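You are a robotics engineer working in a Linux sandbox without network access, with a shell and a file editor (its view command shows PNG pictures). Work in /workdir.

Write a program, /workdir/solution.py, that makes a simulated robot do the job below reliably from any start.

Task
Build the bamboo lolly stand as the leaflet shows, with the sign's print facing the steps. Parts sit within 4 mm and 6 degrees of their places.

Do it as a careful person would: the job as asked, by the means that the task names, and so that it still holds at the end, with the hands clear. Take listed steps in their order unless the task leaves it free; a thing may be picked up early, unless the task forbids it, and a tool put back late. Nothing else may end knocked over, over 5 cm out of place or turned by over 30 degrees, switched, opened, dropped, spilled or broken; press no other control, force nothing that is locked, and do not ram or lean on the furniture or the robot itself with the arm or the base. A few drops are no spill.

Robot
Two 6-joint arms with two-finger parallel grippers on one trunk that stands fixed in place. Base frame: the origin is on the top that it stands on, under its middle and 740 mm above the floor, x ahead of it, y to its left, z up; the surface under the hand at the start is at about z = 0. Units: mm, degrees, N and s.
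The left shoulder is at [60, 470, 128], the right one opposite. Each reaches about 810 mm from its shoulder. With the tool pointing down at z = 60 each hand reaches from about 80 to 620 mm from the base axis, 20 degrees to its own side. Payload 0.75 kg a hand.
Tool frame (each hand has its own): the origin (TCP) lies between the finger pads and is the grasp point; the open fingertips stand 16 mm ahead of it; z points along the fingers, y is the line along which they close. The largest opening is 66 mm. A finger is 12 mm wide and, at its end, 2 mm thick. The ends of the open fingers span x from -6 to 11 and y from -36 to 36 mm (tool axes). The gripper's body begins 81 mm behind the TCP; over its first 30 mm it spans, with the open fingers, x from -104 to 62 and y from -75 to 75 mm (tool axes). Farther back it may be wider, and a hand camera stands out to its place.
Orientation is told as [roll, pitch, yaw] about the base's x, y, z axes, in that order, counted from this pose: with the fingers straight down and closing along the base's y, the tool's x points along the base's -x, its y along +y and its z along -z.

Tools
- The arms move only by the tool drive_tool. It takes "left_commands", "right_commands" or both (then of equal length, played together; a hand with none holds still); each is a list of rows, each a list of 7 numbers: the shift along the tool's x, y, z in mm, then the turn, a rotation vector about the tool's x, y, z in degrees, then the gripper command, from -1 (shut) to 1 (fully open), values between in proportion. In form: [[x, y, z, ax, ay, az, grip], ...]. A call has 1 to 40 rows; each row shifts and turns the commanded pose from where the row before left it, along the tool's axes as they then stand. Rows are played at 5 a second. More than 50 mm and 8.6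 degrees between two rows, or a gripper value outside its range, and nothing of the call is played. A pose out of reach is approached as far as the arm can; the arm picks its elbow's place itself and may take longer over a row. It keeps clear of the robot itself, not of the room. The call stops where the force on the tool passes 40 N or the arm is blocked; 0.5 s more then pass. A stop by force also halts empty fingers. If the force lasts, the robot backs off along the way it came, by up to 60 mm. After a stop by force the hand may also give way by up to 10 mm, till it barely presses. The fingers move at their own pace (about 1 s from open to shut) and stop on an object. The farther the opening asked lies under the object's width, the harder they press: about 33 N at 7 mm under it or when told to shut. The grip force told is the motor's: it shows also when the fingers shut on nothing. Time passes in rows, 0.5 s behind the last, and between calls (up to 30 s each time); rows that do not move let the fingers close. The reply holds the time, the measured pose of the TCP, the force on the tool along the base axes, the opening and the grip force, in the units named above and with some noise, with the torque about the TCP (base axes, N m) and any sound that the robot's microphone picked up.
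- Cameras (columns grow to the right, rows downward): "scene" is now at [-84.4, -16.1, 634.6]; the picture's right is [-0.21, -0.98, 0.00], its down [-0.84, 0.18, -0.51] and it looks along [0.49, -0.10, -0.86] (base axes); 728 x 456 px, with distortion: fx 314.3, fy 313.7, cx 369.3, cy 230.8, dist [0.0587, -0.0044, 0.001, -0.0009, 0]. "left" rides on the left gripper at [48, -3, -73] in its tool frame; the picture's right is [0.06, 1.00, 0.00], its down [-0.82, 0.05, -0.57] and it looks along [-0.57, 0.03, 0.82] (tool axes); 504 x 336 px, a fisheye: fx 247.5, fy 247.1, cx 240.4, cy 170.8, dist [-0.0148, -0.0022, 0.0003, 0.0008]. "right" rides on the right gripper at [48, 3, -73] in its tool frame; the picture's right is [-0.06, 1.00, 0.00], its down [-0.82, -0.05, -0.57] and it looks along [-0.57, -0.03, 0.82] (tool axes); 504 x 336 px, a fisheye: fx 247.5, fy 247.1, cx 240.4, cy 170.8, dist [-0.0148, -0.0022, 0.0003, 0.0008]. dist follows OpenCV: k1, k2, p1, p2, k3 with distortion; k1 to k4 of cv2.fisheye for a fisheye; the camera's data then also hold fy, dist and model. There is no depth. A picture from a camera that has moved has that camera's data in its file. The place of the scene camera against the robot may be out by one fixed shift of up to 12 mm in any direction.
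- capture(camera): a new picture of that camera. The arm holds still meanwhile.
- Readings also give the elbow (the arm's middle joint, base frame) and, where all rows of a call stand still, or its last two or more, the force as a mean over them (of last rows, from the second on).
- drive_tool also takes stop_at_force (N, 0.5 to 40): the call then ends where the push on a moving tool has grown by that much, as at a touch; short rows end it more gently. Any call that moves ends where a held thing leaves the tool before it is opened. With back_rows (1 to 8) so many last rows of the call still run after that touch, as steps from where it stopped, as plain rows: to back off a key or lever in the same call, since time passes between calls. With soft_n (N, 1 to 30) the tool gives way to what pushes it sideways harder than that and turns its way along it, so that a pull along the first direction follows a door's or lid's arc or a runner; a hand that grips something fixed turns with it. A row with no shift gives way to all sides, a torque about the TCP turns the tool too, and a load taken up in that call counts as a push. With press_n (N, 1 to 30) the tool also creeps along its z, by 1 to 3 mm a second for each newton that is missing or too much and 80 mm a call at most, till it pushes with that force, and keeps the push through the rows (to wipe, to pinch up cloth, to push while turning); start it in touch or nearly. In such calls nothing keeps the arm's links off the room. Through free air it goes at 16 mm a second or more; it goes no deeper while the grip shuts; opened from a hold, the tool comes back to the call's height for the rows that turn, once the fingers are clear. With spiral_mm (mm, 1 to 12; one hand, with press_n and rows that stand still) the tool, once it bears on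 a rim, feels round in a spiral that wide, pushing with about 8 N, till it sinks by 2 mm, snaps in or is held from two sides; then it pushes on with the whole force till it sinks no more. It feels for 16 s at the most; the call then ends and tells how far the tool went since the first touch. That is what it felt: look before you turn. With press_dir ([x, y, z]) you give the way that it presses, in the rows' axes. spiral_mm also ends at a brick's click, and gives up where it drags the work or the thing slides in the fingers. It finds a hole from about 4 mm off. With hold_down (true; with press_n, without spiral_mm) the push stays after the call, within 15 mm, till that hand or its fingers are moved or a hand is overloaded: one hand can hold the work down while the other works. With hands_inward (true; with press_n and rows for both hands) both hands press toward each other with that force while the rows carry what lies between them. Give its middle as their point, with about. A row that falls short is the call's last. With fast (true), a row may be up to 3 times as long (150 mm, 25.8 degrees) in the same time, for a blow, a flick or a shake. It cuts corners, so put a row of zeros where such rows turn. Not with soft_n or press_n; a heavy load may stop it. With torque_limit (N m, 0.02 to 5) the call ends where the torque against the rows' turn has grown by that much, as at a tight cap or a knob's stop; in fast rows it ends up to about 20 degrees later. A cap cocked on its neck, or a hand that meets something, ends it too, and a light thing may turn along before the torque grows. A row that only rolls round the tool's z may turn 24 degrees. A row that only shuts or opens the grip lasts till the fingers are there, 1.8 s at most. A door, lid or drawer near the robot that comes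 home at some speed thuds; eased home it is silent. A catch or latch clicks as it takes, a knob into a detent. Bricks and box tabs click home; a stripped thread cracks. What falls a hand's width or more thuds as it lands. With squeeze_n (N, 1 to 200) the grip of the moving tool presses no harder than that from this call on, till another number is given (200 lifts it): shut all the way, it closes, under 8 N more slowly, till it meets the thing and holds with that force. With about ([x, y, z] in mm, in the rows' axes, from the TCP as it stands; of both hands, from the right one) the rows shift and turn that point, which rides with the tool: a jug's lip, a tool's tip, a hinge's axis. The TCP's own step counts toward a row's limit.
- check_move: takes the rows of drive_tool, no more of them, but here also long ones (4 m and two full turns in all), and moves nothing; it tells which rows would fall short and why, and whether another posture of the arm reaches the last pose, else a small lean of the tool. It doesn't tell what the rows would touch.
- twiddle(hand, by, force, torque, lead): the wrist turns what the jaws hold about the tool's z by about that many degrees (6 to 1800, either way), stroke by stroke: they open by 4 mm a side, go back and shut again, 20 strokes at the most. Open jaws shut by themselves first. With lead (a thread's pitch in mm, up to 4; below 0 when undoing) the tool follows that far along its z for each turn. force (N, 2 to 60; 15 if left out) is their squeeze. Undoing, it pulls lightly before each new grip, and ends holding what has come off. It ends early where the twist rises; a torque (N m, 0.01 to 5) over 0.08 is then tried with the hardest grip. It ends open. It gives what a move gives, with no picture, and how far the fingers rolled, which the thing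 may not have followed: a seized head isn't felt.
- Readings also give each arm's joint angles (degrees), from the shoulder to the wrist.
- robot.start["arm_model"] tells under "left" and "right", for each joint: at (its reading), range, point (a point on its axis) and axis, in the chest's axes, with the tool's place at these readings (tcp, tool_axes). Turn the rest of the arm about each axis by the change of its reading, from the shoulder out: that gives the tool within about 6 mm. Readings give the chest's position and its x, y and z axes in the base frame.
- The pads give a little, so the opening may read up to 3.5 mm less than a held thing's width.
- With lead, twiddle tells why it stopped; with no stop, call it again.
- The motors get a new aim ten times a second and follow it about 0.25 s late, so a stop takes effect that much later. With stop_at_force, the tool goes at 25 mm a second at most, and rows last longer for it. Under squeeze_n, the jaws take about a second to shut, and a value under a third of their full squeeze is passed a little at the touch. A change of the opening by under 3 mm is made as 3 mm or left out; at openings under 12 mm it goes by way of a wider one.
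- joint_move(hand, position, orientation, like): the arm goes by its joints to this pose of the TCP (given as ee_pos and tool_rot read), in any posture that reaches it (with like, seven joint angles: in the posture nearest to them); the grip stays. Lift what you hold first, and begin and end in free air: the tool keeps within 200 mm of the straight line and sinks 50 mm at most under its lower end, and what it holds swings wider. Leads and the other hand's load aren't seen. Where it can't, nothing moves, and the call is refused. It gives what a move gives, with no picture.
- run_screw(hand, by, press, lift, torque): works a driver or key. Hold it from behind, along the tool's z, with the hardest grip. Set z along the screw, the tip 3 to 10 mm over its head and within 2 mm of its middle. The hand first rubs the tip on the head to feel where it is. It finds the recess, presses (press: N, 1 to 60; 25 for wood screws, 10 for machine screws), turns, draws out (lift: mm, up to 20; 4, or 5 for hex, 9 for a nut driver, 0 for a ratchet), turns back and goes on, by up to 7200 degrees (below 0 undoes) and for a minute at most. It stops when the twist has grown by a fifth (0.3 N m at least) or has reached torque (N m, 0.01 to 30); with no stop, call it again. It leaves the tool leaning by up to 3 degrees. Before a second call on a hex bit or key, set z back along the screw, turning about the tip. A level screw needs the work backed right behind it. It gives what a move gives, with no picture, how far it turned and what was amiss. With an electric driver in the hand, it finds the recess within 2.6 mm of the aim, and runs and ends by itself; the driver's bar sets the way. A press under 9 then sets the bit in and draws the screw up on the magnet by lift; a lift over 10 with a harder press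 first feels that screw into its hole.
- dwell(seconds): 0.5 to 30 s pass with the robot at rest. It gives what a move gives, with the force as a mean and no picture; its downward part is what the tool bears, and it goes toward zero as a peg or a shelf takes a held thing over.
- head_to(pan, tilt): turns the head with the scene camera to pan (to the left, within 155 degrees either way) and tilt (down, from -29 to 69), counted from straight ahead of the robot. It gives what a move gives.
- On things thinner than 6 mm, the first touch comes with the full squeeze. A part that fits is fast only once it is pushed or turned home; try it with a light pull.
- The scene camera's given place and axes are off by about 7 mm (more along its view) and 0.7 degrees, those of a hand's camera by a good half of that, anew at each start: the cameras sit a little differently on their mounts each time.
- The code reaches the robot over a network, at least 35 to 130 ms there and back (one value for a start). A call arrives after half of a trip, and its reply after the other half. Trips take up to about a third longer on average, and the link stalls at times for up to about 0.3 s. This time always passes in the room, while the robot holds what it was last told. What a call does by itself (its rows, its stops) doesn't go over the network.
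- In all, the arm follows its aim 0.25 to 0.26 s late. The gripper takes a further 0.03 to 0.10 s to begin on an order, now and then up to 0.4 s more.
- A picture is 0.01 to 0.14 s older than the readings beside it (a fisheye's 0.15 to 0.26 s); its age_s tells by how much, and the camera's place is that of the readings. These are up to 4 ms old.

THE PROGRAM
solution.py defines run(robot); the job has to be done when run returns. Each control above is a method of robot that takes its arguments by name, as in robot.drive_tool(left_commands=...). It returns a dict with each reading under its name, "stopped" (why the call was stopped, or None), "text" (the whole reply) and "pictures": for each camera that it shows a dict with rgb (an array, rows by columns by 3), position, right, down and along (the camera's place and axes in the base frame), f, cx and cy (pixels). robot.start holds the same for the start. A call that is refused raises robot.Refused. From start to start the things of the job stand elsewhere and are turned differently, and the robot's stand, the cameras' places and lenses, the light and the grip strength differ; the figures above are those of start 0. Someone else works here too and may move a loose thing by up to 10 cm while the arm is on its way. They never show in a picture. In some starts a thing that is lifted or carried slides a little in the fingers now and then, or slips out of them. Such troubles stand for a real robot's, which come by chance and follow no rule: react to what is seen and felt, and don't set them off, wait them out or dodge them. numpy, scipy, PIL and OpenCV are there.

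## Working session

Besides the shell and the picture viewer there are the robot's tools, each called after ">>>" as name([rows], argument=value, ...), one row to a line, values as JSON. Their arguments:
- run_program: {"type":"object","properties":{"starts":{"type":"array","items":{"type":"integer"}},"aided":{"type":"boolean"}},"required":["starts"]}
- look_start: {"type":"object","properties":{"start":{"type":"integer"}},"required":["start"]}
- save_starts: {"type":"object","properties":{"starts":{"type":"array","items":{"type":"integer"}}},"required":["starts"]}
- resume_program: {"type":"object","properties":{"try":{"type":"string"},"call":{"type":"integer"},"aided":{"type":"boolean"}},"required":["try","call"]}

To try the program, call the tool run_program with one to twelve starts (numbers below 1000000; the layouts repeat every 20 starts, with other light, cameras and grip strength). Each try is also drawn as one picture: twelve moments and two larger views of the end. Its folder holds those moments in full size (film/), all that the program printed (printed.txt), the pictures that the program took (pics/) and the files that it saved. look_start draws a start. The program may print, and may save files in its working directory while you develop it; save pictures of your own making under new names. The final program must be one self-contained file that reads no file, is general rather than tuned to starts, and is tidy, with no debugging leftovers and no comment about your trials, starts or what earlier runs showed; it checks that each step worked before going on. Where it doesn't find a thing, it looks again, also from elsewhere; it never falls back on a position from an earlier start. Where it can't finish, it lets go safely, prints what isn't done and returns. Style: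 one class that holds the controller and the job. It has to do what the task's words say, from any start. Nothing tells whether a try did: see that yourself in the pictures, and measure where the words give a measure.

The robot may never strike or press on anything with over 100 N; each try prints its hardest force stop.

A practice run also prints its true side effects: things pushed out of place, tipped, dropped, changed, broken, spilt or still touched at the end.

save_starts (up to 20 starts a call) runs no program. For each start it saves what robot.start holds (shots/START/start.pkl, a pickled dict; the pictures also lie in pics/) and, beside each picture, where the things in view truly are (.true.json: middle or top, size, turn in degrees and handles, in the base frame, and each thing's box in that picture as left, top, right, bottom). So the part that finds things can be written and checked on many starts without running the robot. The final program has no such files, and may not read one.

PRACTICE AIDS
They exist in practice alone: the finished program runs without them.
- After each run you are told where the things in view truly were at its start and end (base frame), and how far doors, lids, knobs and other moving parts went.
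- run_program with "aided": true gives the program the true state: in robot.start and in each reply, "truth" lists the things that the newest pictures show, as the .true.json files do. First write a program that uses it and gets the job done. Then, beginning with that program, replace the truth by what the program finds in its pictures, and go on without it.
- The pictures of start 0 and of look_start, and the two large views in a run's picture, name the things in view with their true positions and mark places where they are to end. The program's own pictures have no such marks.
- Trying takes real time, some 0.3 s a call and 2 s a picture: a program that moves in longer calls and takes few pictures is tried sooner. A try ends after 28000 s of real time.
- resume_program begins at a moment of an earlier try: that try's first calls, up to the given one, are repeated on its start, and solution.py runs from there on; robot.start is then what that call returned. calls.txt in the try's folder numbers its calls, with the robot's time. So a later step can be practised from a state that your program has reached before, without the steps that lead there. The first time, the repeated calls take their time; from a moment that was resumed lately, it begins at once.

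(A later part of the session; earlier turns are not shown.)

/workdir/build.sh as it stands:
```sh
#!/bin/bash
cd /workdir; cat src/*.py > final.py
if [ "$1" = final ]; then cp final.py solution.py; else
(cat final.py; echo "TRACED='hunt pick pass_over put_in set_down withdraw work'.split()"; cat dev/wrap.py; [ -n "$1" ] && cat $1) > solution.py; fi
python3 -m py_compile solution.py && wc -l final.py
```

```bash
cd /workdir; cat src/d_search.py src/e_motion.py
```

```text
    # ---- Search ----

    def probes(self, thing):
        """Points within a thing and its load, and for each how much each material there speaks for the thing."""
        if thing.kind == 'leaflet':
            patches = [(patch, 1) for patch in LEAFLET_PICTURES] + [(patch, -1) for patch in LEAFLET_BLANKS]
            points = np.vstack([np.vstack([oblong(*patch), patch[:2]]) for patch, _ in patches])
            signs = np.repeat([sign for _, sign in patches], 5)
            return carry(LEAFLET_FACE, np.c_[points, 0 * signs]), np.outer(signs, [1.7, 0, 1.7, 0])
        points, votes = [], []
        for member in self.family(thing):
            solids = [solid for solid in SHAPES[member.kind].solids if solid.material != HOLE]
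            count = 70 if member is thing else 12
            sizes = np.array([solid.radius for solid in solids]) ** 1.2
            for solid in self.random.choice(solids, count, p=sizes / sizes.sum()):
                point = self.random.dirichlet(np.full(len(solid.corners), 1.2 / len(solid.corners))) @ solid.corners
                point += 1.5 * np.sign(solid.middle - point)
                points.append(point if member is thing else carry(self.local(member), point))
            vote = {WOOD: [1, 0, .3, .3], BLUE: [0, 1, .6, 0], CANE: [.3, 0, 1, 0]}[solids[0].material]
            votes += [vote] * count
        return np.array(points), np.array(votes)

    def clues(self, view):
        """The chances of the materials, lowered where known things explain them, and how far the sight is free."""
        size = view.chances.shape[1::-1]
        pixels = np.mgrid[1:size[1]:3, 1:size[0]:3][::-1].transpose(1, 2, 0)
        met = cast(self.all_bodies(), self.pose(view.frame), sight_lines(view.lens, pixels.reshape(-1, 2)))
        free, material = (cv2.resize(rows.reshape(pixels.shape[:2]).astype(np.float32), size, interpolation=cv2.INTER_NEAREST_EXACT)
                          for rows in met[:2])
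        chances = view.chances.copy()
        for known in WOOD, BLUE, CANE:
            chances[cv2.dilate(np.isin(material, (known, PAPER, ROOM)).astype(np.uint8), np.ones((5, 5))) > 0, known - WOOD] *= .35
        return Record(lens=view.lens, camera=self.pose(view.frame), chances=chances, free=free)

    def seeds(self, thing, clue, points, colour, count):
        """Random poses of a thing: at rest with one of its points on a pixel of its colour, or near where it is held."""
        loose, draw = thing.kind in PARTS, self.random
        if self.holder(thing):
            pose, tool = self.pose(thing), self.pose(self.holder(thing).tool)
            turns = Rotation.from_rotvec(np.outer(draw.normal(size=count) * draw.random(count), tool[:3, Y])).as_matrix()
            slides = draw.normal(size=(count, 3)) * [25, 0, 25] * draw.random((count, 1))
            return turns @ pose[:3, :3], carry(tool, slides) + turns @ (pose - tool)[:3, 3]
        rows, columns = np.nonzero(clue.chances[..., colour] > .5)
        pixels = np.vstack([np.c_[columns, rows], [clue.lens['cx'], clue.lens['cy']]])
        lines = sight_lines(clue.lens, draw.choice(pixels, count)) @ clue.camera[:3, :3].T
        turns = Rotation.from_rotvec(np.outer(draw.uniform(0, 2 * np.pi, count), [0, 0, 1])).as_matrix()
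        if loose:
            tilts = Rotation.from_rotvec(draw.normal(size=(count, 3)) * draw.random((count, 1)) ** 3 * .8).as_matrix()
            turns = turns @ tilts @ draw.choice(PARTS[thing.kind].rests, count)[:, :3, :3]
        heights = 170 * draw.random(count) ** 5 - (turns[:, Z] @ SHAPES[thing.kind].corners.T).min(1) if loose else 0
        anchors = np.einsum('nij,nj->ni', turns, draw.choice(points, count))
        distances = (anchors[:, Z] + heights - clue.camera[2, 3]) / np.minimum(lines[:, Z], -.01)
        return turns, clue.camera[:3, 3] + lines * distances[:, None] - anchors

    def guesses(self, thing, views):
        """The few poses at which a thing covers its colours best."""
        points, votes = self.probes(thing)
        clues, colour, middle = [self.clues(view) for view in views], np.argmax(votes[0]), points.mean(0)
        holder = self.holder(thing)
        loose = thing.kind in PARTS and not holder
        plane = (self.pose(holder.tool) @ turn(X, np.pi / 2))[:3, :3] if holder else np.eye(3)

        def score(turns, places):
            world = points @ turns.transpose(0, 2, 1) + places[:, None]
            total, count = .1, .5
            for clue in clues:
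                seen = carry(inverse(clue.camera), world)
                pixels = project(clue.lens, seen)
                shows = (unit(seen)[..., Z] > RIM) & (sample(clue.free, pixels) > np.linalg.norm(seen, axis=-1) - 8)
                total, count = total + (sample(clue.blurred, pixels) * votes).sum(-1) * shows, count + shows
            return (total / count).mean(1)

        seeds = [self.seeds(thing, clue, points[votes[:, colour] > 0], colour, 5000) for clue in clues]
        turns, places = map(np.concatenate, zip(*seeds))
        for size, keep in zip(np.geomspace(12 if thing.kind in PARTS else 20, 1.5, 24), np.geomspace(500, 60, 24).astype(int)):
            for clue in clues:
                clue.blurred = cv2.GaussianBlur(clue.chances, (0, 0), size / 4)
            scores = score(turns, places)
            best = np.argsort(-scores)[:keep]
            turns, places, scores = turns[best], places[best], scores[best]
            for _ in range(6 if loose else 3):
                steps = self.random.normal(size=(keep, 6)) * spread(size / 2, loose * size / 3, loose * size / 2, size / 2)
                twisted = Rotation.from_rotvec(steps[:, 3:] @ plane.T).as_matrix() @ turns
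                moved = places + steps[:, :3] @ plane.T + (turns - twisted) @ middle
                gained = score(twisted, moved)
                better = gained > scores
                turns[better], places[better], scores[better] = twisted[better], moved[better], gained[better]
        poses = []
        for index in np.argsort(-scores):
            pose = shift(*places[index])
            pose[:3, :3] = turns[index]
            apart = all(abs(carry(pose, points) - carry(other, points)).max() > 12 for other in poses)
            if apart and scores[index] > max(.36, .8 * scores.max()):
                poses.append(pose)
        return poses[:5]

    def search(self, thing, views, poses):
        """Tries a lost thing, with what it carries, at some poses, and keeps the one at which its edges fit best."""
        holder, loose = self.holder(thing), thing.kind in PARTS
        if thing.kind == 'leaflet':
            for pose in [pose for pose in poses if pose[:3, 3] @ pose[:3, Y] > 0][:1]:
                self.put(thing, None, pose, np.zeros(6))
            return
        if thing.kind == 'base':
            poses = [pose @ half for pose in poses[:2] for half in (np.eye(4), HALF_TURN)]
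        parent, doubt = holder and holder.tool, spread(4, 4, 5, 5) if loose else spread(7, 0, 0, 3)
        if holder:
            closing = self.local(thing)[Y, :3] ** 2
            doubt = np.r_[5 - 4.3 * closing, (1 + 4 * closing) * DEG]
        before, results = (thing.parent, thing.local, self.error, self.covariance, thing.fits), []
        for pose in poses + [self.pose(thing)]:
            self.error, self.covariance = before[2].copy(), before[3].copy()
            self.put(thing, parent, inverse(self.pose(parent)) @ pose, doubt)
            self.study(views, self.family(thing))
            fit = self.fit(thing, caution=loose and not holder) or 0
            if fit > FITS + .1 and (holder or not loose or (fit > FITS + .19 and self.rests(thing))):
                results.append((fit, parent, thing.local, self.error, self.covariance, thing.fits))
        thing.lost = not results
        _, thing.parent, thing.local, self.error, self.covariance, thing.fits = max(
            results, key=lambda each: each[0], default=(0, *before))

    def rests(self, part):
        """Whether a part is thought to lie on something, and not in the air or under the table."""
        body = [(part.kind, self.pose(part))]
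        return lowest(body) > -8 and min(lowest(body), clearance(body, self.furniture([part]), 9)) < 9

    def read_sign(self, views):
        """Turns the sign's model if the print shows on its other face, or with the green line under the red. True if so."""
        sign, backwards, upright = self.parts[-1], 0, 0
        for view in [] if self.missing(sign) else views:
            camera = self.pose(view.frame)
            local = inverse(camera) @ self.pose(sign)
            eye = inverse(local)[:3, 3]
            points = np.mgrid[-100:101:8, 1:2, 10:50:3].reshape(3, -1).T * [1, np.copysign(5.8, eye[Y]), 1]
            seen = carry(local, points)
            red, blue, _ = sample(view.tones, project(view.lens, seen)[None])[0].T
            shows = cast(self.all_bodies(), camera, unit(seen))[0] > np.linalg.norm(seen, axis=1) - 1
            shows &= (unit(seen)[:, Z] > RIM) & (abs(unit(eye - points)[:, Y]) > .25) & (blue < -.25)
            backwards += np.sign(eye[Y] * (PRINT - blue[shows])).sum()
            if shows.sum() > 80 and np.median(blue[shows]) < PRINT:
                upright += (red[shows] - red[shows].mean()) @ np.sign(SIGN_HEIGHT / 2 - points[shows, Z])
        self.votes = backwards, upright
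        self.print_read |= abs(upright) > 6
        turns = [HALF_TURN] * int(backwards > 60) + [shift(z=SIGN_HEIGHT) @ turn(Y, np.pi)] * int(upright < -6)
        for way in turns:
            self.put(sign, sign.parent, self.local(sign) @ way, spread(1, 1, 1, 1))
        return bool(turns)

    def gaze_at(self, pan, tilt):
        if (pan, tilt) != self.gaze:
            self.note(self.robot.head_to(pan=pan, tilt=tilt))
            self.loosen(self.head, spread(2, 2, .3, .3))
            self.gaze = pan, tilt

    def find_carriers(self, eyes, kinds=('pole board', 'rail board', 'base', 'leaflet')):
        views = self.capture(eyes)
        self.study(views, self.present())
        for thing in map(self.carriers.get, kinds):
            if not thing.lost:
                self.follow(thing, views)
            if thing.lost:
                self.search(thing, views, self.guesses(thing, views))
        return not any(thing.lost for thing in self.carriers.values())

    def hunt(self, part):
        """Searches for a lost part: from afar by its colour, then from close by, and from other sides if that fails."""
        holder = self.holder(part)
        self.print_read &= part.kind != 'sign'
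        if holder:
            side = np.sign(holder.shoulder[Y])
            self.travel(holder, self.joints_for(holder, shift(230, side * 150, 330) @ turn(Z, -side * 50 * DEG) @ turn(Y, np.pi)))
        last, close = middle_of(part.kind, self.pose(part)) * [1, 1, bool(holder)], False
        seats = [] if holder or part.place is None else [self.pose(self.base) @ self.design(part)]
        for attempt in range(8):
            views = self.look(self.arms + [None])
            poses = self.guesses(part, views)
            self.search(part, views, poses if close else seats)
            if not part.lost:
                self.read_sign(views)
                return
            close = bool(poses or holder or not attempt)
            scatter = self.random.normal(size=3) * [60, 100, 0] * np.sqrt(attempt) * (not holder)
            spot = middle_of(part.kind, poses[0]) if poses else np.clip(last + scatter, [60, -500, 0], [520, 500, 400])
            for arm in sorted(self.arms, key=lambda each: np.linalg.norm(each.shoulder - spot)):
                options = list(islice(self.outlooks(arm, spot, (230, 600), (.5, 1.3), self.obstacles(arm)), 1 + 2 * attempt))
                if options and not arm.part:
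                    self.travel(arm, options[self.random.integers(len(options))][1])
        raise LookupError(f'a {part.kind} is nowhere to be seen')

    def survey(self):
        """Looks over the table with the arms aside, searches for whatever is lost, and notes which parts are in place."""
        self.gaze_at(*GAZES[0])
        self.find_carriers([None], ('pole board', 'rail board', 'base'))
        for arm in self.arms:
            self.park(arm)
        for gaze in GAZES:
            self.gaze_at(*gaze)
            if self.find_carriers([None]) or self.find_carriers([None] + self.arms):
                break
        self.gaze_at(*GAZES[0])
        for part in self.parts:
            if part.parent in self.things and part.parent.lost:
                if not part.done:
                    self.attach(part, None)
                    part.lost = True
        if self.base.lost:
            raise LookupError('the base is nowhere to be seen')
        views = self.look([None] + self.arms)
        for part in self.parts:
            if not part.lost:
                self.follow(part, views)
        self.read_sign(views)
        for part in sorted(self.parts, key=lambda each: each.kind == 'pole'):
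            if part.lost:
                self.hunt(part)
        for part in self.parts:
            self.appraise(part)

    # ---- Motion ----

    def other(self, arm):
        return self.arms[arm is self.arms[0]]

    def command(self, arm, joints, lead):
        """The pose to ask for so that soft joints, moving the way that lead tells, come to these angles."""
        tool, axes, pivots, _ = self.forward(arm, joints)
        loads = (1, pivots[1:3].mean(0), 7.85), (2, pivots[2:4].mean(0), 7.35), (4, tool[:3, 3] - 110 * tool[:3, Z], 7.85)
        moments = sum((np.cross(middle - pivots, [0, 0, -weight]) * axes).sum(1) * (np.arange(6) <= link)
                      for link, middle, weight in loads) / 1000
        lag = SAG + SAG_RATE * moments + lead * (FRICTION + FRICTION_RATE * abs(moments))
        return shift(*arm.shoulder) @ self.forward(arm, joints + lag + arm.bias)[0]

    def drive(self, arm, aims):
        """Plays commanded poses as rows, and checks that the arm arrives. If not, the commanded pose is set anew next time."""
        if arm.aim is None:
            aim = self.command(arm, arm.joints, 0)
            angles = Rotation.from_matrix((aim @ turn(Y, np.pi))[:3, :3]).as_euler('xyz', degrees=True)
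            mirror = -np.sign(arm.shoulder[Y])
            like = np.insert(arm.joints / DEG * [mirror, 1, 1, mirror, 1, mirror], 2, 0)
            self.note(self.robot.joint_move(hand=arm.name, position=aim[:3, 3].tolist(),
                                            orientation=angles.tolist(), like=like.tolist()))
            arm.aim = aim
        poses = [arm.aim]
        for aim in aims:
            start, aim = poses[-1], poses[-1] if aim is None else aim
            step = vector_of(inverse(start) @ aim)
            count = int(max(np.linalg.norm(step[:3]) / 49, np.linalg.norm(step[3:]) / (8.4 * DEG))) + 1
            poses += [between(start, aim, share) for share in np.arange(1, count + 1) / count]
        for first in range(0, len(poses) - 1, 40):
            batch, arm.aim = poses[first:first + 41], None
            steps = [vector_of(inverse(one) @ other) for one, other in zip(batch, batch[1:])]
            rows = [[*step[:3].tolist(), *(step[3:] / DEG).tolist(), 2 * arm.opening / OPEN - 1] for step in steps]
            reply = self.robot.drive_tool(**{arm.name + '_commands': rows})
            short = abs(vector_of(inverse(batch[-1]) @ self.read_pose(reply, arm.name))) > spread(40, 40, 10, 10)
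            trouble = reply['stopped'] or ((short.any() or 'out of reach' in reply['text']) and 'it fell short')
            arm.aim = None if trouble else batch[-1]
            self.note(reply)
            if trouble:
                raise RuntimeError(f'the {arm.name} arm did not arrive: {trouble}')

    def play(self, arm, path, jiggle=0.):
        """Follows joint angles, one set a row. A jiggle of the roll makes the arm heed even very small steps."""
        aims, lead = [], np.zeros(6)
        for number, (before, joints) in enumerate(zip([arm.joints] + path, path)):
            lead = np.clip(lead + (joints - before) / (.1 * DEG), -1, 1)
            roll = jiggle * (-1) ** number * (number < len(path) - 1)
            aims.append(self.command(arm, joints, lead) @ turn(Z, roll))
        self.drive(arm, aims)

    def move(self, arm, tool, step=12., fine=False):
        """Takes the tool straight to a pose. Fine moves are made in free air, and teach what lag is left."""
        start = self.pose(arm.tool)
        way = vector_of(inverse(start) @ tool)
        count = int(max(np.linalg.norm(way[:3]), 200 * np.linalg.norm(way[3:])) / step) + 1
        stances = [self.stance(arm, between(start, tool, share), slack=1) for share in np.arange(1, count + 1) / count]
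        path = [joints for joints, _ in stances]
        if max(cost for _, cost in stances) == np.inf or abs(np.diff([arm.joints] + path, axis=0)).max() > 30 * DEG:
            raise RuntimeError(f'the {arm.name} arm cannot move that way')
        self.play(arm, path + path[-1:] * (3 if fine else 2), jiggle=1.4 * DEG * fine)
        if fine:
            arm.bias += .4 * np.clip(path[-1] - arm.joints, -.6 * DEG, .6 * DEG)

    def wiggle(self, arm, tool):
        """Circles a little about a pose, so that a part which hangs on a rim or a chamfer slips in."""
        shares = np.linspace(0, 1, 24)
        offsets = 2.6 * np.sin(np.pi * shares) * np.exp(6j * np.pi * shares)
        path = [self.joints_for(arm, shift(offset.real, offset.imag) @ tool) for offset in offsets]
        self.play(arm, path + path[-1:])

    def set_opening(self, arm, opening):
        arm.opening = min(opening, OPEN)
        self.drive(arm, [None] * 2)

    def stance(self, arm, tool, slack=0.):
        """The joints for a pose of the tool and how awkward they are, which is infinite out of reach.

        Plans keep a reserve to the arm's bounds; a slack of 1 uses it up.
        """
        joints = self.joints_for(arm, tool)
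        elbow, wrist = joints[2] / DEG, joints[4] / DEG
        margin = min((joints - arm.limits[:, 0]).min(), (arm.limits[:, 1] - joints).min()) / DEG
        outreach = arm.upper * np.sin(joints[1] + CRANK) + arm.fore * np.sin(joints[1] + joints[2])
        if min((elbow - 38) / 9, (146 - elbow) / 4, (wrist - 20) / 9, (margin - 8) / 6, (outreach - 150) / 70) < -slack:
            return joints, np.inf
        strains = np.maximum([(73 - elbow) / 28, (elbow - 136) / 8, (45 - wrist) / 22, (16 - margin) / 8], 0)
        return joints, np.square([*strains, joints[3] / DEG / 110, joints[5] / DEG / 260]).sum()

    def loaded_bodies(self, arm, joints=None):
        """The arm with what it holds."""
        bodies = self.arm_bodies(arm, joints, max(arm.width, arm.opening))
        return bodies + ([(arm.part.kind, dict(bodies)['gripper'] @ self.local(arm.part))] if arm.part else [])

    def obstacles(self, arm):
        return self.furniture([each.part for each in self.arms if each.part]) + self.loaded_bodies(self.other(arm))

    def room(self, arm, joints, obstacles, enough):
        bodies = self.loaded_bodies(arm, joints)
        return min(clearance(bodies, obstacles, enough), lowest(bodies))

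    def sweep(self, arm, start, end):
        """How far the fingers go between two sets of joint angles, with turns counted at 150 mm a radian."""
        tools = [self.forward(arm, joints)[0] for joints in np.linspace(start, end, 5)]
        steps = np.array([vector_of(inverse(one) @ other) for one, other in zip(tools, tools[1:])])
        return 4 * np.linalg.norm(steps[:, :3], axis=1).max(), 600 * np.linalg.norm(steps[:, 3:], axis=1).max()

    def raised(self, arm, joints):
        """Some joint angles that hold the tool higher, perhaps farther back, and not much turned."""
        tool = self.local(arm.mount) @ self.forward(arm, joints + self.error[arm.links.rows])[0]
        directions = np.array([-tool[:3, Z], unit((arm.shoulder - tool[:3, 3]) * [1, 1, 0]), [0, 0, 1]])
        for _ in range(20):
            way = (self.random.random(3) ** [4, 3, 1] * [90, 140, 150] + [0, 0, 40]) @ directions
            way[:2] += self.random.normal(size=2) * 60 * self.random.random() ** 3
            higher, cost = self.stance(arm, shift(*way) @ tool, slack=.5)
            if cost < np.inf and abs(higher - joints).max() < np.pi / 2:
                return higher
        return joints - np.array([0, 12, 0, 0, 0, 0]) * DEG * (joints[1] > 0)

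    def route(self, arm, goal):
        """Joint angles to pass on the way to a goal, keeping well away from everything except over the two ends."""
        obstacles, start = self.obstacles(arm), arm.joints
        ends = [(self.forward(arm, joints)[0], self.room(arm, joints, obstacles, 60)) for joints in (start, goal)]

        def free(one, other):
            length, share = sum(self.sweep(arm, one, other)) + 1, 0
            while share < 1:
                joints = one + share * (other - one)
                tool = self.forward(arm, joints)[0]
                needed = min([margin] + [gap - 3 + margin / 120 * np.linalg.norm((tool - end)[:3, 3] * [1, 1, .06])
                                         for end, gap in ends])
                gap = self.room(arm, joints, obstacles, needed + 45)
                if gap < needed:
                    return False
                share += (gap - needed + 9) / length
            return True

        for margin in 55, 35, 20, 10:
            if free(start, goal):
                return [goal]
            trees = [[start]], [[goal]]
            for attempt in range(70):
                growing, opposite = trees[attempt % 2], trees[1 - attempt % 2]
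                chain = growing[int(len(growing) * self.random.random() ** 2)]
                via = self.raised(arm, chain[-1])
                if len(chain) < 4 and free(chain[-1], via):
                    growing.append(chain + [via])
                    for other in sorted(opposite, key=len)[:5]:
                        if free(via, other[-1]):
                            return (growing[-1] + other[::-1])[::1 - 2 * (attempt % 2)][1:]
        raise RuntimeError(f'there is no free way for the {arm.name} arm')

    def travel(self, arm, goal):
        stops, path = self.route(arm, goal), []
        for start, end in zip([arm.joints] + stops, stops):
            length, turning = self.sweep(arm, start, end)
            count = int(max(length / 27, turning / 14) * (1.3 if arm.part else 1)) + 2
            path += [start + (end - start) * share ** 2 * (3 - 2 * share) for share in np.arange(1, count + 1) / count]
        arm.bias /= 2
        self.play(arm, path + path[-1:])

    def park(self, arm):
        """Takes a hand out of the head's view, to where its own camera sees the table."""
        side = np.sign(arm.shoulder[Y])
        goal = self.joints_for(arm, shift(260, side * 380, 320) @ turn(Z, -side * 35 * DEG) @ turn(Y, np.pi))
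        if abs(goal - arm.joints).max() > 5 * DEG:
            self.travel(arm, goal)
        if not arm.part and arm.opening < OPEN:
            self.set_opening(arm, OPEN)

    def withdraw(self, arm):
        """Takes a hand out of a tight spot: upwards with what it holds, or else back along its loosened fingers."""
        if self.room(arm, None, self.obstacles(arm), 25) >= 25:
            return
        if not arm.part and arm.opening < arm.width - 3:
            self.set_opening(arm, arm.width + 12)
        tool = self.pose(arm.tool)
        ways = [shift(z=45) @ tool] if arm.part else [tool @ shift(z=-STAND_OFF), tool @ shift(z=-25), shift(z=30) @ tool]
        for way in ways:
            if self.stance(arm, way, slack=.9)[1] < np.inf:
                return self.move(arm, way, step=7)
```

```bash
cd /workdir; cat src/f_plan.py src/g_job.py
```

```text
    # ---- Planning ----

    def fit_grasp(self, arm, part, grasp, poses, lift, obstacles, held=False):
        """The best way for a hand to have a part by a grasp at one of some poses, to lift it there and to stand off.

        Gives the cost, the pose and the opening of the fingers. Poses near those of earlier setbacks cost more.
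        """
        options = []
        for pose in poses:
            tool = pose @ grasp.pose
            tools = tool, tool @ shift(z=-STAND_OFF), shift(z=lift) @ tool
            if tool[2, 2] < .3 and self.stance(arm, tool, held / 2)[1] < np.inf:
                joints, costs = zip(*(self.stance(arm, each, held / 2) for each in tools))
                if max(costs) < np.inf and np.ptp(joints, axis=0).max() < 50 * DEG:
                    apart = np.square((self.setbacks - tool) * [2, 2, 2, 1 / 45]).sum((1, 2))
                    options.append((max(costs) + 2 * np.exp(-apart).sum(), pose, joints))
        best = np.inf, None, None
        for cost, pose, joints in sorted(options, key=lambda option: option[0])[:8]:
            around = obstacles + [(part.kind, pose)]
            for extra, penalty in (24, 0), (15, .3), (9, .8):
                if cost + penalty >= best[0]:
                    break
                opening = min(grasp.width + extra, OPEN)
                gripping, standing = (self.arm_bodies(arm, each, opening) for each in joints[:2])
                if lowest(gripping[:4]) < 0:
                    break
                if clearance(gripping[:4], around, .5) < .5:
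                    continue
                body = min(clearance(gripping[4:] + standing[4:], around, 20), lowest(gripping[4:]))
                if body < (4 if held else 8):
                    break
                beside = clearance([(kind, shift(z=6) @ finger) for kind, finger in gripping[:4]] + standing[:4], obstacles, 8)
                total = cost + penalty + ((8 - beside) / 4) ** 2 + ((20 - body) / 10) ** 2
                if beside > 1 and total < best[0]:
                    best = total, pose, opening
        return best

    def taking(self, arm, part, grasp):
        pose = self.pose(part)
        if part.kind == 'pole':
            pose = pose @ turn(Z, np.arctan2(pose[2, Y], pose[2, X]))
        return self.fit_grasp(arm, part, grasp, [pose @ alike for alike in PARTS[part.kind].alike], 45, self.furniture([part]))

    def giving(self, arm, part, grasp, held=False):
        seat, kind = self.seat(part), PARTS[part.kind]
        return self.fit_grasp(arm, part, grasp, [seat @ alike for alike in kind.alike], kind.depth + 35, self.furniture([part]), held)

    def held_grasp(self, arm):
        return Record(pose=inverse(self.local(arm.part)), width=arm.width + 1, cost=0.)

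    def meeting(self, part, holds):
        """A pose in the air at which two hands can have a part at once; holds lists each arm with its grasp."""
        left, right = (grasp[:3, Z] for arm in self.arms for holder, grasp in holds if holder is arm)
        down, across = unit(left + right), unit(right - left)
        upright = np.eye(4)
        upright[:3, :3] = np.cross(across, -down), across, -down
        centre = shift(*-np.mean([grasp[:3, 3] for _, grasp in holds], 0))
        options = []
        for _ in range(150):
            pose = motion(self.random.uniform([170, -90, 170, -.35, -.6, -.7], [340, 90, 330, .35, .6, .7])) @ upright @ centre
            stances = [self.stance(arm, pose @ grasp @ shift(z=-back)) for arm, grasp in holds for back in (0, STAND_OFF)]
            cost = sum(cost for _, cost in stances) / 2 + pose[2, 3] / 200
            if cost < np.inf and all(abs(stances[k][0] - stances[k + 1][0]).max() < 40 * DEG for k in (0, 2)):
                options.append((cost, pose, stances[0][0], stances[2][0]))
        obstacles = self.furniture([part])
        for cost, pose, *joints in sorted(options, key=lambda option: option[0])[:25]:
            one, other = (self.arm_bodies(arm, each, 45) for (arm, _), each in zip(holds, joints))
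            if clearance(one + other + [(part.kind, pose)], obstacles, 45) >= 45 and clearance(one, other, 15) >= 15:
                return pose
        return None

    def handover(self, part, giver, taker):
        """The taker's hold with the pose at which it gets the part from the giver; None if the hands don't fit together."""
        opening, alone = min(taker.grasp.width + 24, OPEN), [(part.kind, np.eye(4))]
        for alike in PARTS[part.kind].alike:
            one, other = giver.grasp.pose, alike @ taker.grasp.pose
            apart = [np.linalg.norm((one - other)[:3] @ [0, 0, -back, 1]) for back in (0, 110)]
            if apart[0] < 24 or apart[1] < 120 or one[:3, Z] @ other[:3, Z] < -.9:
                continue
            hand = self.hand_bodies(other, opening)
            if clearance(self.hand_bodies(one, giver.grasp.width + 14), hand, 14) >= 14 and \
                    clearance(hand[4:], alone, 10) >= 10 and clearance(hand[:4], alone, 3) >= 3:
                meeting = self.meeting(part, [(giver.arm, one), (taker.arm, other)])
                if meeting is not None:
                    return Record(arm=taker.arm, grasp=taker.grasp, tool=other, opening=opening, meeting=meeting)
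        return None

    def plan(self, part):
        """The first two holds of the cheapest way to the seat, with at most two handovers; None where there is none."""
        holder = self.holder(part)
        holds = [Record(arm=arm, grasp=grasp) for arm in self.arms for grasp in PARTS[part.kind].grasps]
        firsts = [Record(arm=holder, grasp=self.held_grasp(holder), cost=0.)] if holder else []
        for hold in [] if holder else holds:
            cost, pose, opening = self.taking(hold.arm, part, hold.grasp)
            if cost < np.inf:
                firsts.append(Record(arm=hold.arm, grasp=hold.grasp, cost=cost + hold.grasp.cost, opening=opening,
                                     tool=inverse(self.pose(part)) @ pose @ hold.grasp.pose))

        def ending(hold):
            return hold.grasp.cost + 2.2 * self.giving(hold.arm, part, hold.grasp, hold.grasp is firsts[0].grasp and bool(holder))[0]

        def cheapest(some, arm, count):
            return sorted((hold for hold in some if hold.arm is arm and hold.cost < np.inf), key=lambda hold: hold.cost)[:count]

        chains, passing = [(first.cost + ending(first), [first]) for first in firsts], 8 if holder else 4
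        if firsts and min(cost for cost, _ in chains) > passing:
            for hold in holds:
                hold.cost = hold.grasp.cost + ending(hold)
            for arm in self.arms:
                between_them = [hold for hold in holds if hold.arm is not arm]
                chains += [(first.cost + last.cost + passing, [first, last])
                           for first in cheapest(firsts, arm, 60) for last in cheapest(holds, self.other(arm), 80)]
                chains += [(first.cost + middle.grasp.cost + last.cost + passing + 8, [first, middle, last])
                           for first in cheapest(firsts, arm, 6) for middle in between_them for last in cheapest(holds, arm, 12)]
        known = {}
        for cost, chain in sorted(chains, key=lambda each: each[0]):
            links = [(id(giver), id(taker)) for giver, taker in zip(chain, chain[1:])]
            for link, giver, taker in zip(links, chain, chain[1:]):
                if link not in known:
                    known[link] = self.handover(part, giver, taker)
                if not known[link]:
                    break
            else:
                if cost < np.inf:
                    return chain[0], known[links[0]] if links else None
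        return None, None

    def doubt(self, part, covariance):
        """The variance of the level distance between a part and its seat, at the places where they meet."""
        total, jacobian = 0, self.locate(part)[1]
        for support, point in self.supports(part):
            pose, support_jacobian = self.locate(support)
            rates = (adjoint(shift(*-carry(pose, point))) @ (jacobian - support_jacobian))[:2]
            total += np.trace(rates @ covariance @ rates.T)
        return total

    def outlooks(self, arm, target, distances, rises, obstacles, azimuths=(-np.pi, np.pi)):
        """Joint angles from which a free hand looks at a point with room to spare, each with its cost, the easy ones first."""
        options = []
        for _ in range(700):
            azimuth, rise, distance, roll = self.random.uniform(*zip(azimuths, rises, distances, (-np.pi, np.pi)))
            eye = target + distance * np.array([np.cos(azimuth) * np.cos(rise), np.sin(azimuth) * np.cos(rise), np.sin(rise)])
            joints, cost = self.stance(arm, aimed(eye, target, roll) @ turn(X, -12 * DEG) @ inverse(self.local(arm.eye)))
            if cost < 3:
                options.append((cost + abs(joints - arm.joints).sum() / 8 + max(distance - 300, 0) / 60, joints))
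        return (option for option in sorted(options, key=lambda option: option[0]) if self.room(arm, option[1], obstacles, 40) >= 40)

    def viewpoint(self, arm, part, busy):
        """The joint angles from which a free hand sees best how a part stands to its seat, clear of the busy arm.

        A sign whose print is still to be read is looked at from the front.
        """
        things = [part] + [thing for thing in self.family(self.base) if thing is not part]
        target = np.mean([carry(self.pose(support), point) for support, point in self.supports(part)], 0) + [0, 0, 25]
        front = np.arctan2(*-self.pose(self.base)[1::-1, Y])
        azimuths = front + np.array([-1, 1]) * (1.1 if part.kind == 'sign' and not self.print_read else np.pi)
        options = list(islice(self.outlooks(arm, target, (170, 360), (.15, 1), self.obstacles(arm) + busy, azimuths), 24))
        now, view, scores = arm.joints, Record(lens=arm.lens, arm=arm, frame=arm.eye), []
        for cost, joints in options:
            arm.joints = joints
            marks = self.outline(view, things)
            information = 0 * self.covariance
            if len(marks.owner):
                _, marks.screws, rates = self.linearise(view, things, marks)
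                information = rates.T @ (rates * self.trust(marks)[:, None] / 2)
            scores.append((self.doubt(part, self.informed(information)) * (1 + cost / 8), joints))
        arm.joints = now
        return min(scores, key=lambda score: score[0], default=(0, None))[1]

    # ---- The job ----

    def supports(self, part):
        """What a part goes into or onto: each a thing and a point on it."""
        if part.kind == 'side':
            return [(self.base, np.array([part.place * SIDE_X, SIDE_Y + end, BASE_TOP])) for end in (-50, 50)]
        if part.kind == 'pole':
            return [(self.base, np.array([part.place * POLE_X, POLE_Y, BASE_TOP]))]
        below = sorted((other for other in self.parts if other.kind == ('side' if part.kind == 'rail' else 'pole')),
                       key=lambda other: other.place)
        if part.kind == 'rail':
            return [(side, np.array([0, (part.place - 1) * STEP_LENGTH, STEP_HEIGHTS[part.place] + TENON])) for side in below]
        return [(pole, np.array([0, 0, POLE_LENGTH * (self.pose(pole)[2, 2] > 0)])) for pole in below]

    @staticmethod
    def design(part):
        """A part's place on the base, as the leaflet has it."""
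        if part.kind == 'side':
            return shift(part.place * SIDE_X, SIDE_Y, SIDE_FLOOR)
        if part.kind == 'rail':
            return shift(0, SIDE_Y + (part.place - 1) * STEP_LENGTH, SIDE_FLOOR + STEP_HEIGHTS[part.place])
        if part.kind == 'pole':
            return shift(part.place * POLE_X, POLE_Y, POLE_FLOOR)
        return shift(0, POLE_Y, POLE_FLOOR + POLE_LENGTH)

    def seat(self, part):
        """Where a part has to go, given how the parts under it truly stand."""
        seat = self.pose(self.base) @ self.design(part)
        if part.kind in ('side', 'pole'):
            return seat
        one, other = (carry(inverse(seat) @ self.pose(support), point) for support, point in self.supports(part))
        return seat @ shift(*(one + other)[:2] / 2) @ turn(Z, np.arctan2(*(other - one)[1::-1]))

    def nearest(self, part, pose):
        """Of the poses at which a part is alike to this one, the one that is nearest to its present turn."""
        now = self.pose(part)
        pose = max((pose @ alike for alike in PARTS[part.kind].alike), key=lambda each: np.trace(each[:3, :3].T @ now[:3, :3]))
        return pose @ turn(Z, vector_of(inverse(pose) @ now)[5]) if part.kind == 'pole' else pose

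    def misses(self, part, pose):
        """How far a part's points that meet its supports lie from where they would at a pose."""
        pose = self.nearest(part, pose)
        points = np.array([carry(self.pose(support), point) for support, point in self.supports(part)])
        return carry(self.pose(part) @ inverse(pose), points) - points

    def appraise(self, part):
        """Notes whether a part sits in its place. One that carries parts which do so is left alone."""
        if part.place is None or part.lost or self.holder(part):
            part.done = False
            return
        design = self.nearest(part, self.pose(self.base) @ self.design(part))
        offset = inverse(design) @ self.pose(part)
        miss = np.linalg.norm(middle_of(part.kind, offset) - SHAPES[part.kind].middle)
        part.done = miss < 3.4 and np.linalg.norm(vector_of(offset)[3:]) < 4.5 * DEG and \
            abs(self.misses(part, design)[:, Z]).max() < 4
        if part.done and part.parent is not self.base:
            self.attach(part, self.base)

    def reach_for(self, arm, part, hold):
        """Brings open fingers round a part, looking again on the way, and shuts them."""
        needed = [part.parent, part] if part.parent in self.things else [part]
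        arm.opening = hold.opening
        self.travel(arm, self.joints_for(arm, self.pose(part) @ hold.tool @ shift(z=-STAND_OFF)))
        for back in 24, 0:
            self.loosen(needed[0], spread(1, 0, 0, .3) if len(needed) > 1 else spread(.7, .7, .5, .5))
            self.look([arm, None], needed)
            self.move(arm, self.pose(part) @ hold.tool @ shift(z=-back), step=8, fine=True)
        self.look([arm], [part])
        self.set_opening(arm, 0)
        if abs(arm.width + 1 - hold.grasp.width) > 3.5:
            self.set_opening(arm, hold.opening)
            self.loosen(part, spread(3, 3, 3, 3))
            raise RuntimeError(f'the fingers missed the {part.kind}')
        self.attach(part, arm.tool)
        self.loosen(part, spread(1, 1, 1.5, 1.5))
        arm.part = part

    def let_go(self, arm, opening):
        arm.part = None
        self.set_opening(arm, opening)
        self.move(arm, self.pose(arm.tool) @ shift(z=-STAND_OFF), step=9)

    def pick(self, part, hold):
        arm = hold.arm
        self.park(self.other(arm))
        self.reach_for(arm, part, hold)
        self.move(arm, shift(z=45) @ self.pose(arm.tool), step=6)
        self.loosen(part, spread(.5, .5, 1, 1))
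        self.look([arm, None], [part])

    def pass_over(self, giver, part, hold):
        self.park(hold.arm)
        self.travel(giver, self.joints_for(giver, hold.meeting @ inverse(self.local(part))))
        self.loosen(part, spread(1, 1, 2, 2))
        self.look([giver, None], [part])
        self.reach_for(hold.arm, part, hold)
        self.let_go(giver, giver.width + 14)
        self.loosen(part, spread(.5, .5, 1, 1))
        self.look([giver, hold.arm, None], [part])

    def set_down(self, arm):
        """Lays a held part on a free spot of the table."""
        part, grasp, obstacles, poses = arm.part, self.held_grasp(arm), self.furniture([arm.part]), []
        for rest in PARTS[part.kind].rests:
            low, hand_low = lowest([(part.kind, rest)]), lowest(self.hand_bodies(rest @ grasp.pose, OPEN))
            for x, y, yaw in self.random.uniform([60, -500, -np.pi], [520, 500, np.pi], (2500 * (hand_low > low - 12), 3)):
                pose = shift(x, y, .5 - min(low, hand_low)) @ turn(Z, yaw) @ rest
                hand = self.hand_bodies(pose @ grasp.pose, OPEN)
                if self.stance(arm, pose @ grasp.pose)[1] < 3 and clearance([(part.kind, pose)] + hand, obstacles, 15) >= 15:
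                    poses.append(pose)
        _, pose, opening = self.fit_grasp(arm, part, grasp, poses, 45, obstacles, True)
        if pose is None:
            raise RuntimeError(f'there is no room to lay the {part.kind} down')
        tool = pose @ inverse(self.local(part))
        self.park(self.other(arm))
        self.travel(arm, self.joints_for(arm, shift(z=45) @ tool))
        self.move(arm, tool, step=5)
        self.attach(part, None)
        self.loosen(part, spread(2, 2, 3, 3))
        self.let_go(arm, opening)

    def put_in(self, arm, part):
        """Lowers a held part into its seat while the other hand watches, and tries again where it sticks."""
        watcher, depth = self.other(arm), PARTS[part.kind].depth
        _, chosen, opening = self.giving(arm, part, self.held_grasp(arm), True)
        if self.room(watcher, None, self.arm_bodies(arm, self.joints_for(arm, chosen @ inverse(self.local(part)))), 90) < 90:
            self.park(watcher)
        watcher.opening = OPEN
        self.travel(arm, self.joints_for(arm, shift(z=depth + 35) @ chosen @ inverse(self.local(part))))
        self.loosen(part, spread(1, 1, 2, 2))
        self.loosen(self.base, spread(1, 0, 0, .3))

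        def tool_at(height):
            return shift(z=height) @ self.nearest(part, self.seat(part)) @ inverse(self.local(part))

        def stuck(height):
            return self.pose(arm.tool)[2, 3] - tool_at(max(height, 0))[2, 3] > 3.5

        def look():
            self.loosen(part, spread(.3, .3, .3, .3))
            self.look([watcher, arm, None], [self.base, part])

        def watch():
            tools = tool_at(depth + 20), tool_at(0), tool_at(0) @ shift(z=-STAND_OFF)
            busy = [body for tool in tools for body in self.loaded_bodies(arm, self.joints_for(arm, tool))]
            joints = self.viewpoint(watcher, part, busy)
            if joints is not None:
                self.travel(watcher, joints)
            look()

        self.look([arm, None], [self.base, part])
        watch()
        for attempt in range(6):
            self.move(arm, tool_at(depth + 18), step=8, fine=True)
            watch() if attempt % 2 == 0 else look()
            for height in 9, 6, 3.5:
                self.move(arm, tool_at(depth + height), step=6, fine=True)
                look()
                if abs(self.misses(part, self.seat(part))[:, :2]).max() < PARTS[part.kind].leeway:
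                    break
            for height in depth - 8, -3.5:
                self.move(arm, tool_at(height), step=3.5)
                if stuck(height):
                    self.wiggle(arm, tool_at(height))
                    if stuck(height):
                        break
            self.loosen(part, spread(.7, 1, 2, 1))
            self.loosen(self.base, spread(.5, 0, 0, .2))
            look()
            if self.misses(part, self.seat(part))[:, Z].max() < 2.5:
                self.attach(part, self.base)
                self.loosen(part, spread(.7, 1, 1.5, .5))
                self.let_go(arm, opening)
                self.look([watcher, arm, None], [self.base, part])
                return self.appraise(part)
            self.move(arm, shift(z=depth + 28 - self.misses(part, self.seat(part))[:, Z].min()) @ self.pose(arm.tool), step=6)
        raise RuntimeError(f'the {part.kind} does not go in')

    def build_in(self, part):
        """Takes a part to its place, from wherever it is."""
        for arm in self.arms:
            if arm.part and arm.part is not part:
                self.set_down(arm)
        for _ in range(8):
            if part.done:
                return
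            first, second = self.plan(part)
            if first is None:
                if self.holder(part):
                    self.set_down(self.holder(part))
                raise RuntimeError(f'no grasp brings the {part.kind} to its place')
            if first.arm.part is not part:
                self.pick(part, first)
            elif second:
                self.pass_over(first.arm, part, second)
            else:
                self.put_in(first.arm, part)
        raise RuntimeError(f'the {part.kind} does not stay in its place')

    def open_parts(self):
        """The parts that are still to be put in, in the leaflet's order. One that carries finished parts is left alone."""
        carrying = {'side': 'rail', 'pole': 'sign'}
        return [part for part in self.parts if not part.done and
                not any(other.done and other.kind == carrying.get(part.kind) for other in self.parts)]

    def assign_places(self):
        """Of the two sides and the two poles, the one for the far end of the base goes first."""
        far = np.sign((self.pose(self.base)[:3, 3] - self.arms[0].shoulder) @ self.pose(self.base)[:3, X])
        for part, place in zip(self.parts, (far, -far, 0, 1, 2, far, -far, 0)):
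            if part.place is None:
                part.place = place

    def attempt(self, action, *arguments):
        """Does something, and tells of any trouble instead of giving up."""
        try:
            return action(*arguments)
        except (RuntimeError, LookupError, self.robot.Refused) as trouble:
            print(f'Trouble: {trouble}.')
            self.setbacks = np.array([*self.setbacks, *(self.pose(arm.tool) for arm in self.arms)])
            return None

    def work(self):
        """Surveys the table and does the steps that are open. True if there were none."""
        self.survey()
        self.assign_places()
        parts = self.open_parts()
        for part in parts:
            self.build_in(part)
        return not parts

    def run(self):
        for _ in range(ROUNDS):
            if self.attempt(self.work):
                break
            for arm in self.arms:
                self.attempt(self.withdraw, arm)
        for arm in self.arms:
            if arm.part:
                self.attempt(self.set_down, arm)
        for arm in self.arms:
            self.attempt(self.park, arm)
        missing = [part.kind for part in self.parts if not part.done]
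        print(f'Not in place: {", ".join(missing)}.' if missing else 'The stand is built.')


def run(robot):
    StandBuilder(robot).run()
```

```bash
cd /workdir; python3 - <<'E'
import re
p='src/d_search.py'
s=open(p).read()
s=s.replace("        self.votes = backwards, upright\n","")
s=s.replace("abs(upright) > 6","abs(upright) > 15").replace("upright < -6","upright < -15")
open(p,'w').write(s)
E
./build.sh; cat dev/t19.py; cat dev/drop.py; cat dev/wrap.py; cat dev/ev.py; nproc
```

```text
1641 final.py
# offline planning test over layouts
from dbg import *
def seeded2(st,tr):
    b=StandBuilder(Record(start=st))
    for k in NAMES: b.put(b.carriers[k],None,truepose(tr,k),spread(.5,0,0,.4))
    return b
def gs(g): 
    return '(%s l%d)'%(','.join('%d'%x for x in g[:3,3]),np.arccos(-g[2,2])/DEG+.5)
if __name__=='__main__':
  for n in map(int,sys.argv[1:]):
    st,tr=shot(n);b=seeded2(st,tr);out=[];t0=time.time()
    far = np.sign((b.pose(b.base)[:3, 3] - b.arms[0].shoulder) @ b.pose(b.base)[:3, X])
    for part, place in zip(b.parts, (far, -far, 0, 1, 2, far, -far, 0)): part.place = place
    for part in b.parts:
        try:
            f,s=b.plan(part);l=s or f
            if f is None: raise RuntimeError
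            out.append(part.kind[:2]+f.arm.name[0].upper()+gs(f.grasp.pose)+('>'+gs(s.grasp.pose) if s else '')+'%.1f/%.1f'%(f.cost,b.giving(l.arm,part,l.grasp)[0]))
        except RuntimeError as e: out.append(part.kind+' FAIL')
        b.put(part,b.base,b.design(part),spread(.3,.3,.3,.3))
    print(n,'%.0fs'%(time.time()-t0),' '.join(out),flush=True)

# forced drops and wrong beliefs, for practice
ROUNDS = 24
_RNG = np.random.default_rng(int(time.time() * 1e6) % 10000019); _ARMED = {}
_DROPS = set(_RNG.choice(8, 3, replace=False, p=np.array([1, 1, .7, .7, .7, 1.5, 1.5, 2]) / 9.1).tolist())
_MOVES = {int(k): m for k, m in zip(_RNG.choice(8, 2, replace=False), ('board', 'base'))}
_pick, _drive, _build = Dev.pick, Dev.drive, Dev.build_in
def _shift(s, t):
    for _ in range(200):
        a = _RNG.uniform(0, 7); r = _RNG.uniform(15, 90); P = shift(r * np.cos(a), r * np.sin(a)) @ s.pose(t) @ turn(Z, _RNG.uniform(-.25, .25))
        if clearance([(t.kind, P)], s.furniture(s.family(t)), 5) >= 5: break
    t.local = P @ inverse(motion(s.error[t.rows])); say('MOVED', nm(s, t), int(r))
def build_in(s, part):
    if _MOVES.get(s.parts.index(part)) == 'board' and part.parent in s.things: del _MOVES[s.parts.index(part)]; _shift(s, part.parent)
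    return _build(s, part)
def pick(s, part, hold):
    k = s.parts.index(part)
    if k in _DROPS: _DROPS.remove(k); _ARMED['mode'] = 'way'
    _pick(s, part, hold)
    if _MOVES.get(k) == 'base': del _MOVES[k]; _shift(s, s.base)
def drive(s, arm, aims):
    if _ARMED.get('mode') and arm.part and len(aims) > 10:
        _ARMED.clear(); k = _RNG.integers(3, len(aims))
        _drive(s, arm, aims[:k]); part = arm.part; say('DROP', nm(s, part), s.pose(part)[:3, 3])
        arm.part = None; arm.opening = min(arm.width + 8, 66); _drive(s, arm, [None] * 3); arm.part = part; arm.opening = 0
        return _drive(s, arm, [None] * 8)
    return _drive(s, arm, aims)
Dev.pick, Dev.drive, Dev.build_in = pick, drive, build_in


# ======== development wrapper ========
import pickle, time, traceback, copy
np.set_printoptions(precision=1, suppress=True, linewidth=220)
TRUE = {'leaflet': 'lolly stand leaflet', 'base': 'lolly stand base', 'pole board': 'pole board', 'rail board': 'rail board', 'side': 'stepped side',
        'rail': 'slotted rail', 'pole': 'bamboo pole', 'sign': 'price sign'}
MID = {'leaflet': 0, 'base': 12, 'pole board': 8, 'rail board': 12, 'side': 51.7, 'rail': 4.3, 'pole': 75, 'sign': 23}
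def strip(o):
    if isinstance(o, dict): return {k: (v.shape if k == 'rgb' else strip(v)) for k, v in o.items() if k != 'text'}
    return o
class Spy:
    def __init__(s, robot): s.r = robot; s.start = robot.start; s.Refused = robot.Refused; s.n = 0; s.log = []; s.clock = 0; s.truth = []; s.shots = 0
    def __getattr__(s, name):
        def call(**kw):
            s.n += 1; o = getattr(s.r, name)(**kw); s.log.append((name, kw, strip(o)))
            s.clock = o.get('clock', s.clock)
            if name == 'capture': s.shots += 1; s.truth = o.get('truth', s.truth)
            if o.get('stopped') or 'out of reach' in o.get('text', '') or 'ound' in o.get('text', '').replace('around', '').replace('round', ''): say('!!', name, o.get('stopped'), [l for l in o['text'].split('\n') if 'ound' in l or 'out of reach' in l])
            return o
        return call
LOG = open('log.txt', 'w'); DEPTH = [0]; SPY = []
def say(*a): print('%4d %4d' % (SPY[0].n, SPY[0].clock), ' ' * DEPTH[0], *a, file=LOG, flush=True)
def v6(T): return vector_of(T) * [1, 1, 1, 1 / DEG, 1 / DEG, 1 / DEG]
def nm(b, t): return (t.kind[:2] + t.kind[5:6].upper() + (str(b.parts.index(t)) if t in b.parts else '')) if hasattr(t, 'kind') else getattr(t, 'name', '')
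def gs(g): return '(%s l%d%s)' % (','.join('%d' % x for x in g[:3, 3]), np.arccos(np.clip(-g[2, 2], -1, 1)) / DEG + .5, '+-'[int(g[2, 0] < 0)])
class Dev(StandBuilder):
    snaps = []
    def capture(s, eyes):
        first = s.robot.shots; views = super().capture(eyes)
        state = {k: v for k, v in vars(s).items() if k != 'robot'}
        memo = {id(a.lens): strip(a.lens) for a in s.arms}
        s.snaps.append((first, [e and s.arms.index(e) + 1 for e in eyes], copy.deepcopy(state, memo)))
        for k, v in enumerate(views): v.shot = '%d.%d' % (len(s.snaps) - 1, k)
        return views
    def absorb(s, view, things):
        v = super().absorb(view, things)
        view.said = '%s%s[' % (view.shot, view.arm.name[0].upper() if view.arm else 'S') + ' '.join('%s:%d' % (nm(s, t), v[id(t)][0] * 99) for t in things if v[id(t)] is not None and (v[id(t)][0] < .5 or t in s.focus)) + ']'
        return v
    focus = []
    def look(s, eyes, needed=()):
        s.focus = list(needed); before = [s.local(t) for t in needed]
        views = super().look(eyes, needed)
        extra = [nm(s, t) + str(v6(inverse(T) @ s.local(t))) for t, T in zip(needed, before) if abs(v6(inverse(T) @ s.local(t))).max() > .5][:3]
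        for a in s.arms:
            if a.part is not None and a.part.place is not None:
                m = s.misses(a.part, s.seat(a.part))
                if abs(m).max() < 70: extra.append('miss %s sd%.2f' % (m.ravel(), s.doubt(a.part, s.covariance) ** .5))
        say(*[v.said for v in views], *extra)
        return views
    def follow(s, thing, views):
        f = s.fit(thing); p = s.pose(thing); super().follow(thing, views)
        if f is not None and f <= FITS + .22: say('FOLLOW', nm(s, thing), '%.2f' % f, '->', '%.2f' % (s.fit(thing) or 0), 'LOST' * int(thing.lost), v6(inverse(p) @ s.pose(thing)))
    def search(s, thing, views, poses):
        super().search(thing, views, poses); say('SEARCH', nm(s, thing), len(poses), 'LOST' if thing.lost else v6(s.pose(thing)))
    def survey(s):
        super().survey(); say('surveyed', ''.join('01'[int(p.done)] for p in s.parts)); s.report(True)
    def move(s, arm, tool, *a, **k):
        start = s.pose(arm.tool); super().move(arm, tool, *a, **k); now = s.pose(arm.tool)
        if abs((now - tool)[:3, 3]).max() > 1.5 or 1: say('move', arm.name[0], (tool - start)[:3, 3], 'err', v6(inverse(tool) @ now)[3:], (now - tool)[:3, 3])
    def wiggle(s, arm, tool):
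        super().wiggle(arm, tool); say('WIGGLE', (s.pose(arm.tool) - tool)[:3, 3])
    def plan(s, part):
        f, g = super().plan(part); f and say('plan', nm(s, part), f.arm.name, gs(f.grasp.pose), '%.1f' % f.cost, g and gs(g.grasp.pose)); return f, g
    def set_opening(s, arm, o):
        super().set_opening(arm, o); say('grip', arm.name[0], '%.0f' % o, arm.width)
    def route(s, arm, goal):
        r = super().route(arm, goal); say('route', arm.name[0], len(r), (goal / DEG).round()); return r
    def report(s, brief=False):
        for t in s.present():
            if brief and (t.parent is not None or t.kind not in PARTS): continue
            p = carry(s.pose(t), np.array([0, 96 * (t.kind == 'leaflet'), MID[t.kind]])); c = [x for x in s.robot.truth if x['name'] == TRUE[t.kind]]
            if c:
                x = min(c, key=lambda x: np.linalg.norm(x['centre'] - p)); say('  truth', nm(s, t), x['centre'], x['yaw'], x['tilt'], 'est-true', p - x['centre'])
def traced(name):
    def f(s, *a, **k):
        say(name, *[nm(s, x) for x in a if hasattr(x, 'rows') or hasattr(x, 'name')]); DEPTH[0] += 1
        try: return getattr(StandBuilder, name)(s, *a, **k)
        except Exception as e:
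            if not hasattr(e, 'told'): e.told = 1; say('XX', type(e).__name__, e)
            raise
        finally: DEPTH[0] -= 1
    return f
for _n in TRACED:
    if hasattr(StandBuilder, _n): setattr(Dev, _n, traced(_n))
def run(robot):
    globals()['print'] = lambda *a, _p=print, **k: None if str(a[0]).startswith('Trouble') else _p(*a, **k)
    spy = Spy(robot); SPY.append(spy); t0 = time.time(); c0 = time.process_time(); b = Dev(spy)
    try: b.run()
    except Exception: print(traceback.format_exc()[-500:])
    finally:
        b.report(); print('calls', spy.n, 'shots', spy.shots, 'clock %d real %d cpu %d' % (spy.clock, time.time() - t0, time.process_time() - c0))
        pickle.dump((strip(robot.start), spy.log, b.snaps), open('log.pkl', 'wb'))
# ev.py RUNPREFIX : notable events
import sys,glob,re
for d in sorted(glob.glob('/workdir/runs/'+sys.argv[1]+'*'),key=lambda d:int(d.split('start')[1].split('_')[0])):
    L=open(d+'/log.txt').read().split('\n');out=[];le='';part='';moves=0;ins=[]
    for l in L:
        t=re.sub(r'\s+',' ',l).strip().replace('[ ','[').replace(' ]',']')
        if ' put_in ' in l: ins.append([t.split()[-1],0])
        if ins and ' miss ' in l and re.search(r'L\[.*R\[|R\[.*L\[',l): ins[-1][1]+=1
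        if re.search('FOLLOW.*LOST|XX|!!|hunt|set_down|WIGGLE|DROP|MOVED',l) or ('SEARCH' in l and int(t.split()[0])>20): out.append(t[:150]);continue
        for m in re.finditer(r'(\w+)\[([-\d. ]+)\]',t.split('miss')[0]):
            v=m.group(2).split()
            if len(v)==6 and 'move' not in t and 'route' not in t and max(abs(float(x)) for x in (v[:5] if m.group(1)[:2]=='po' else v))>float(sys.argv[2] if sys.argv[2:] else 4): out.append(t.split()[0]+' '+m.group(0))
        if 'truth le' in l: le=t.split('est-true')[1]
    print('==',d.split('/')[-1],' '.join('%s:%d'%tuple(x) for x in ins),'le',le)
    seen={}
    for o in out:
        k=re.sub(r'^\d+ \d+ ','',o);k=k if 'XX' in k or 'hunt' in k else None
        seen[k]=seen.get(k,0)+1
        if k is None or seen[k]<3: print('   ',o)
2
```

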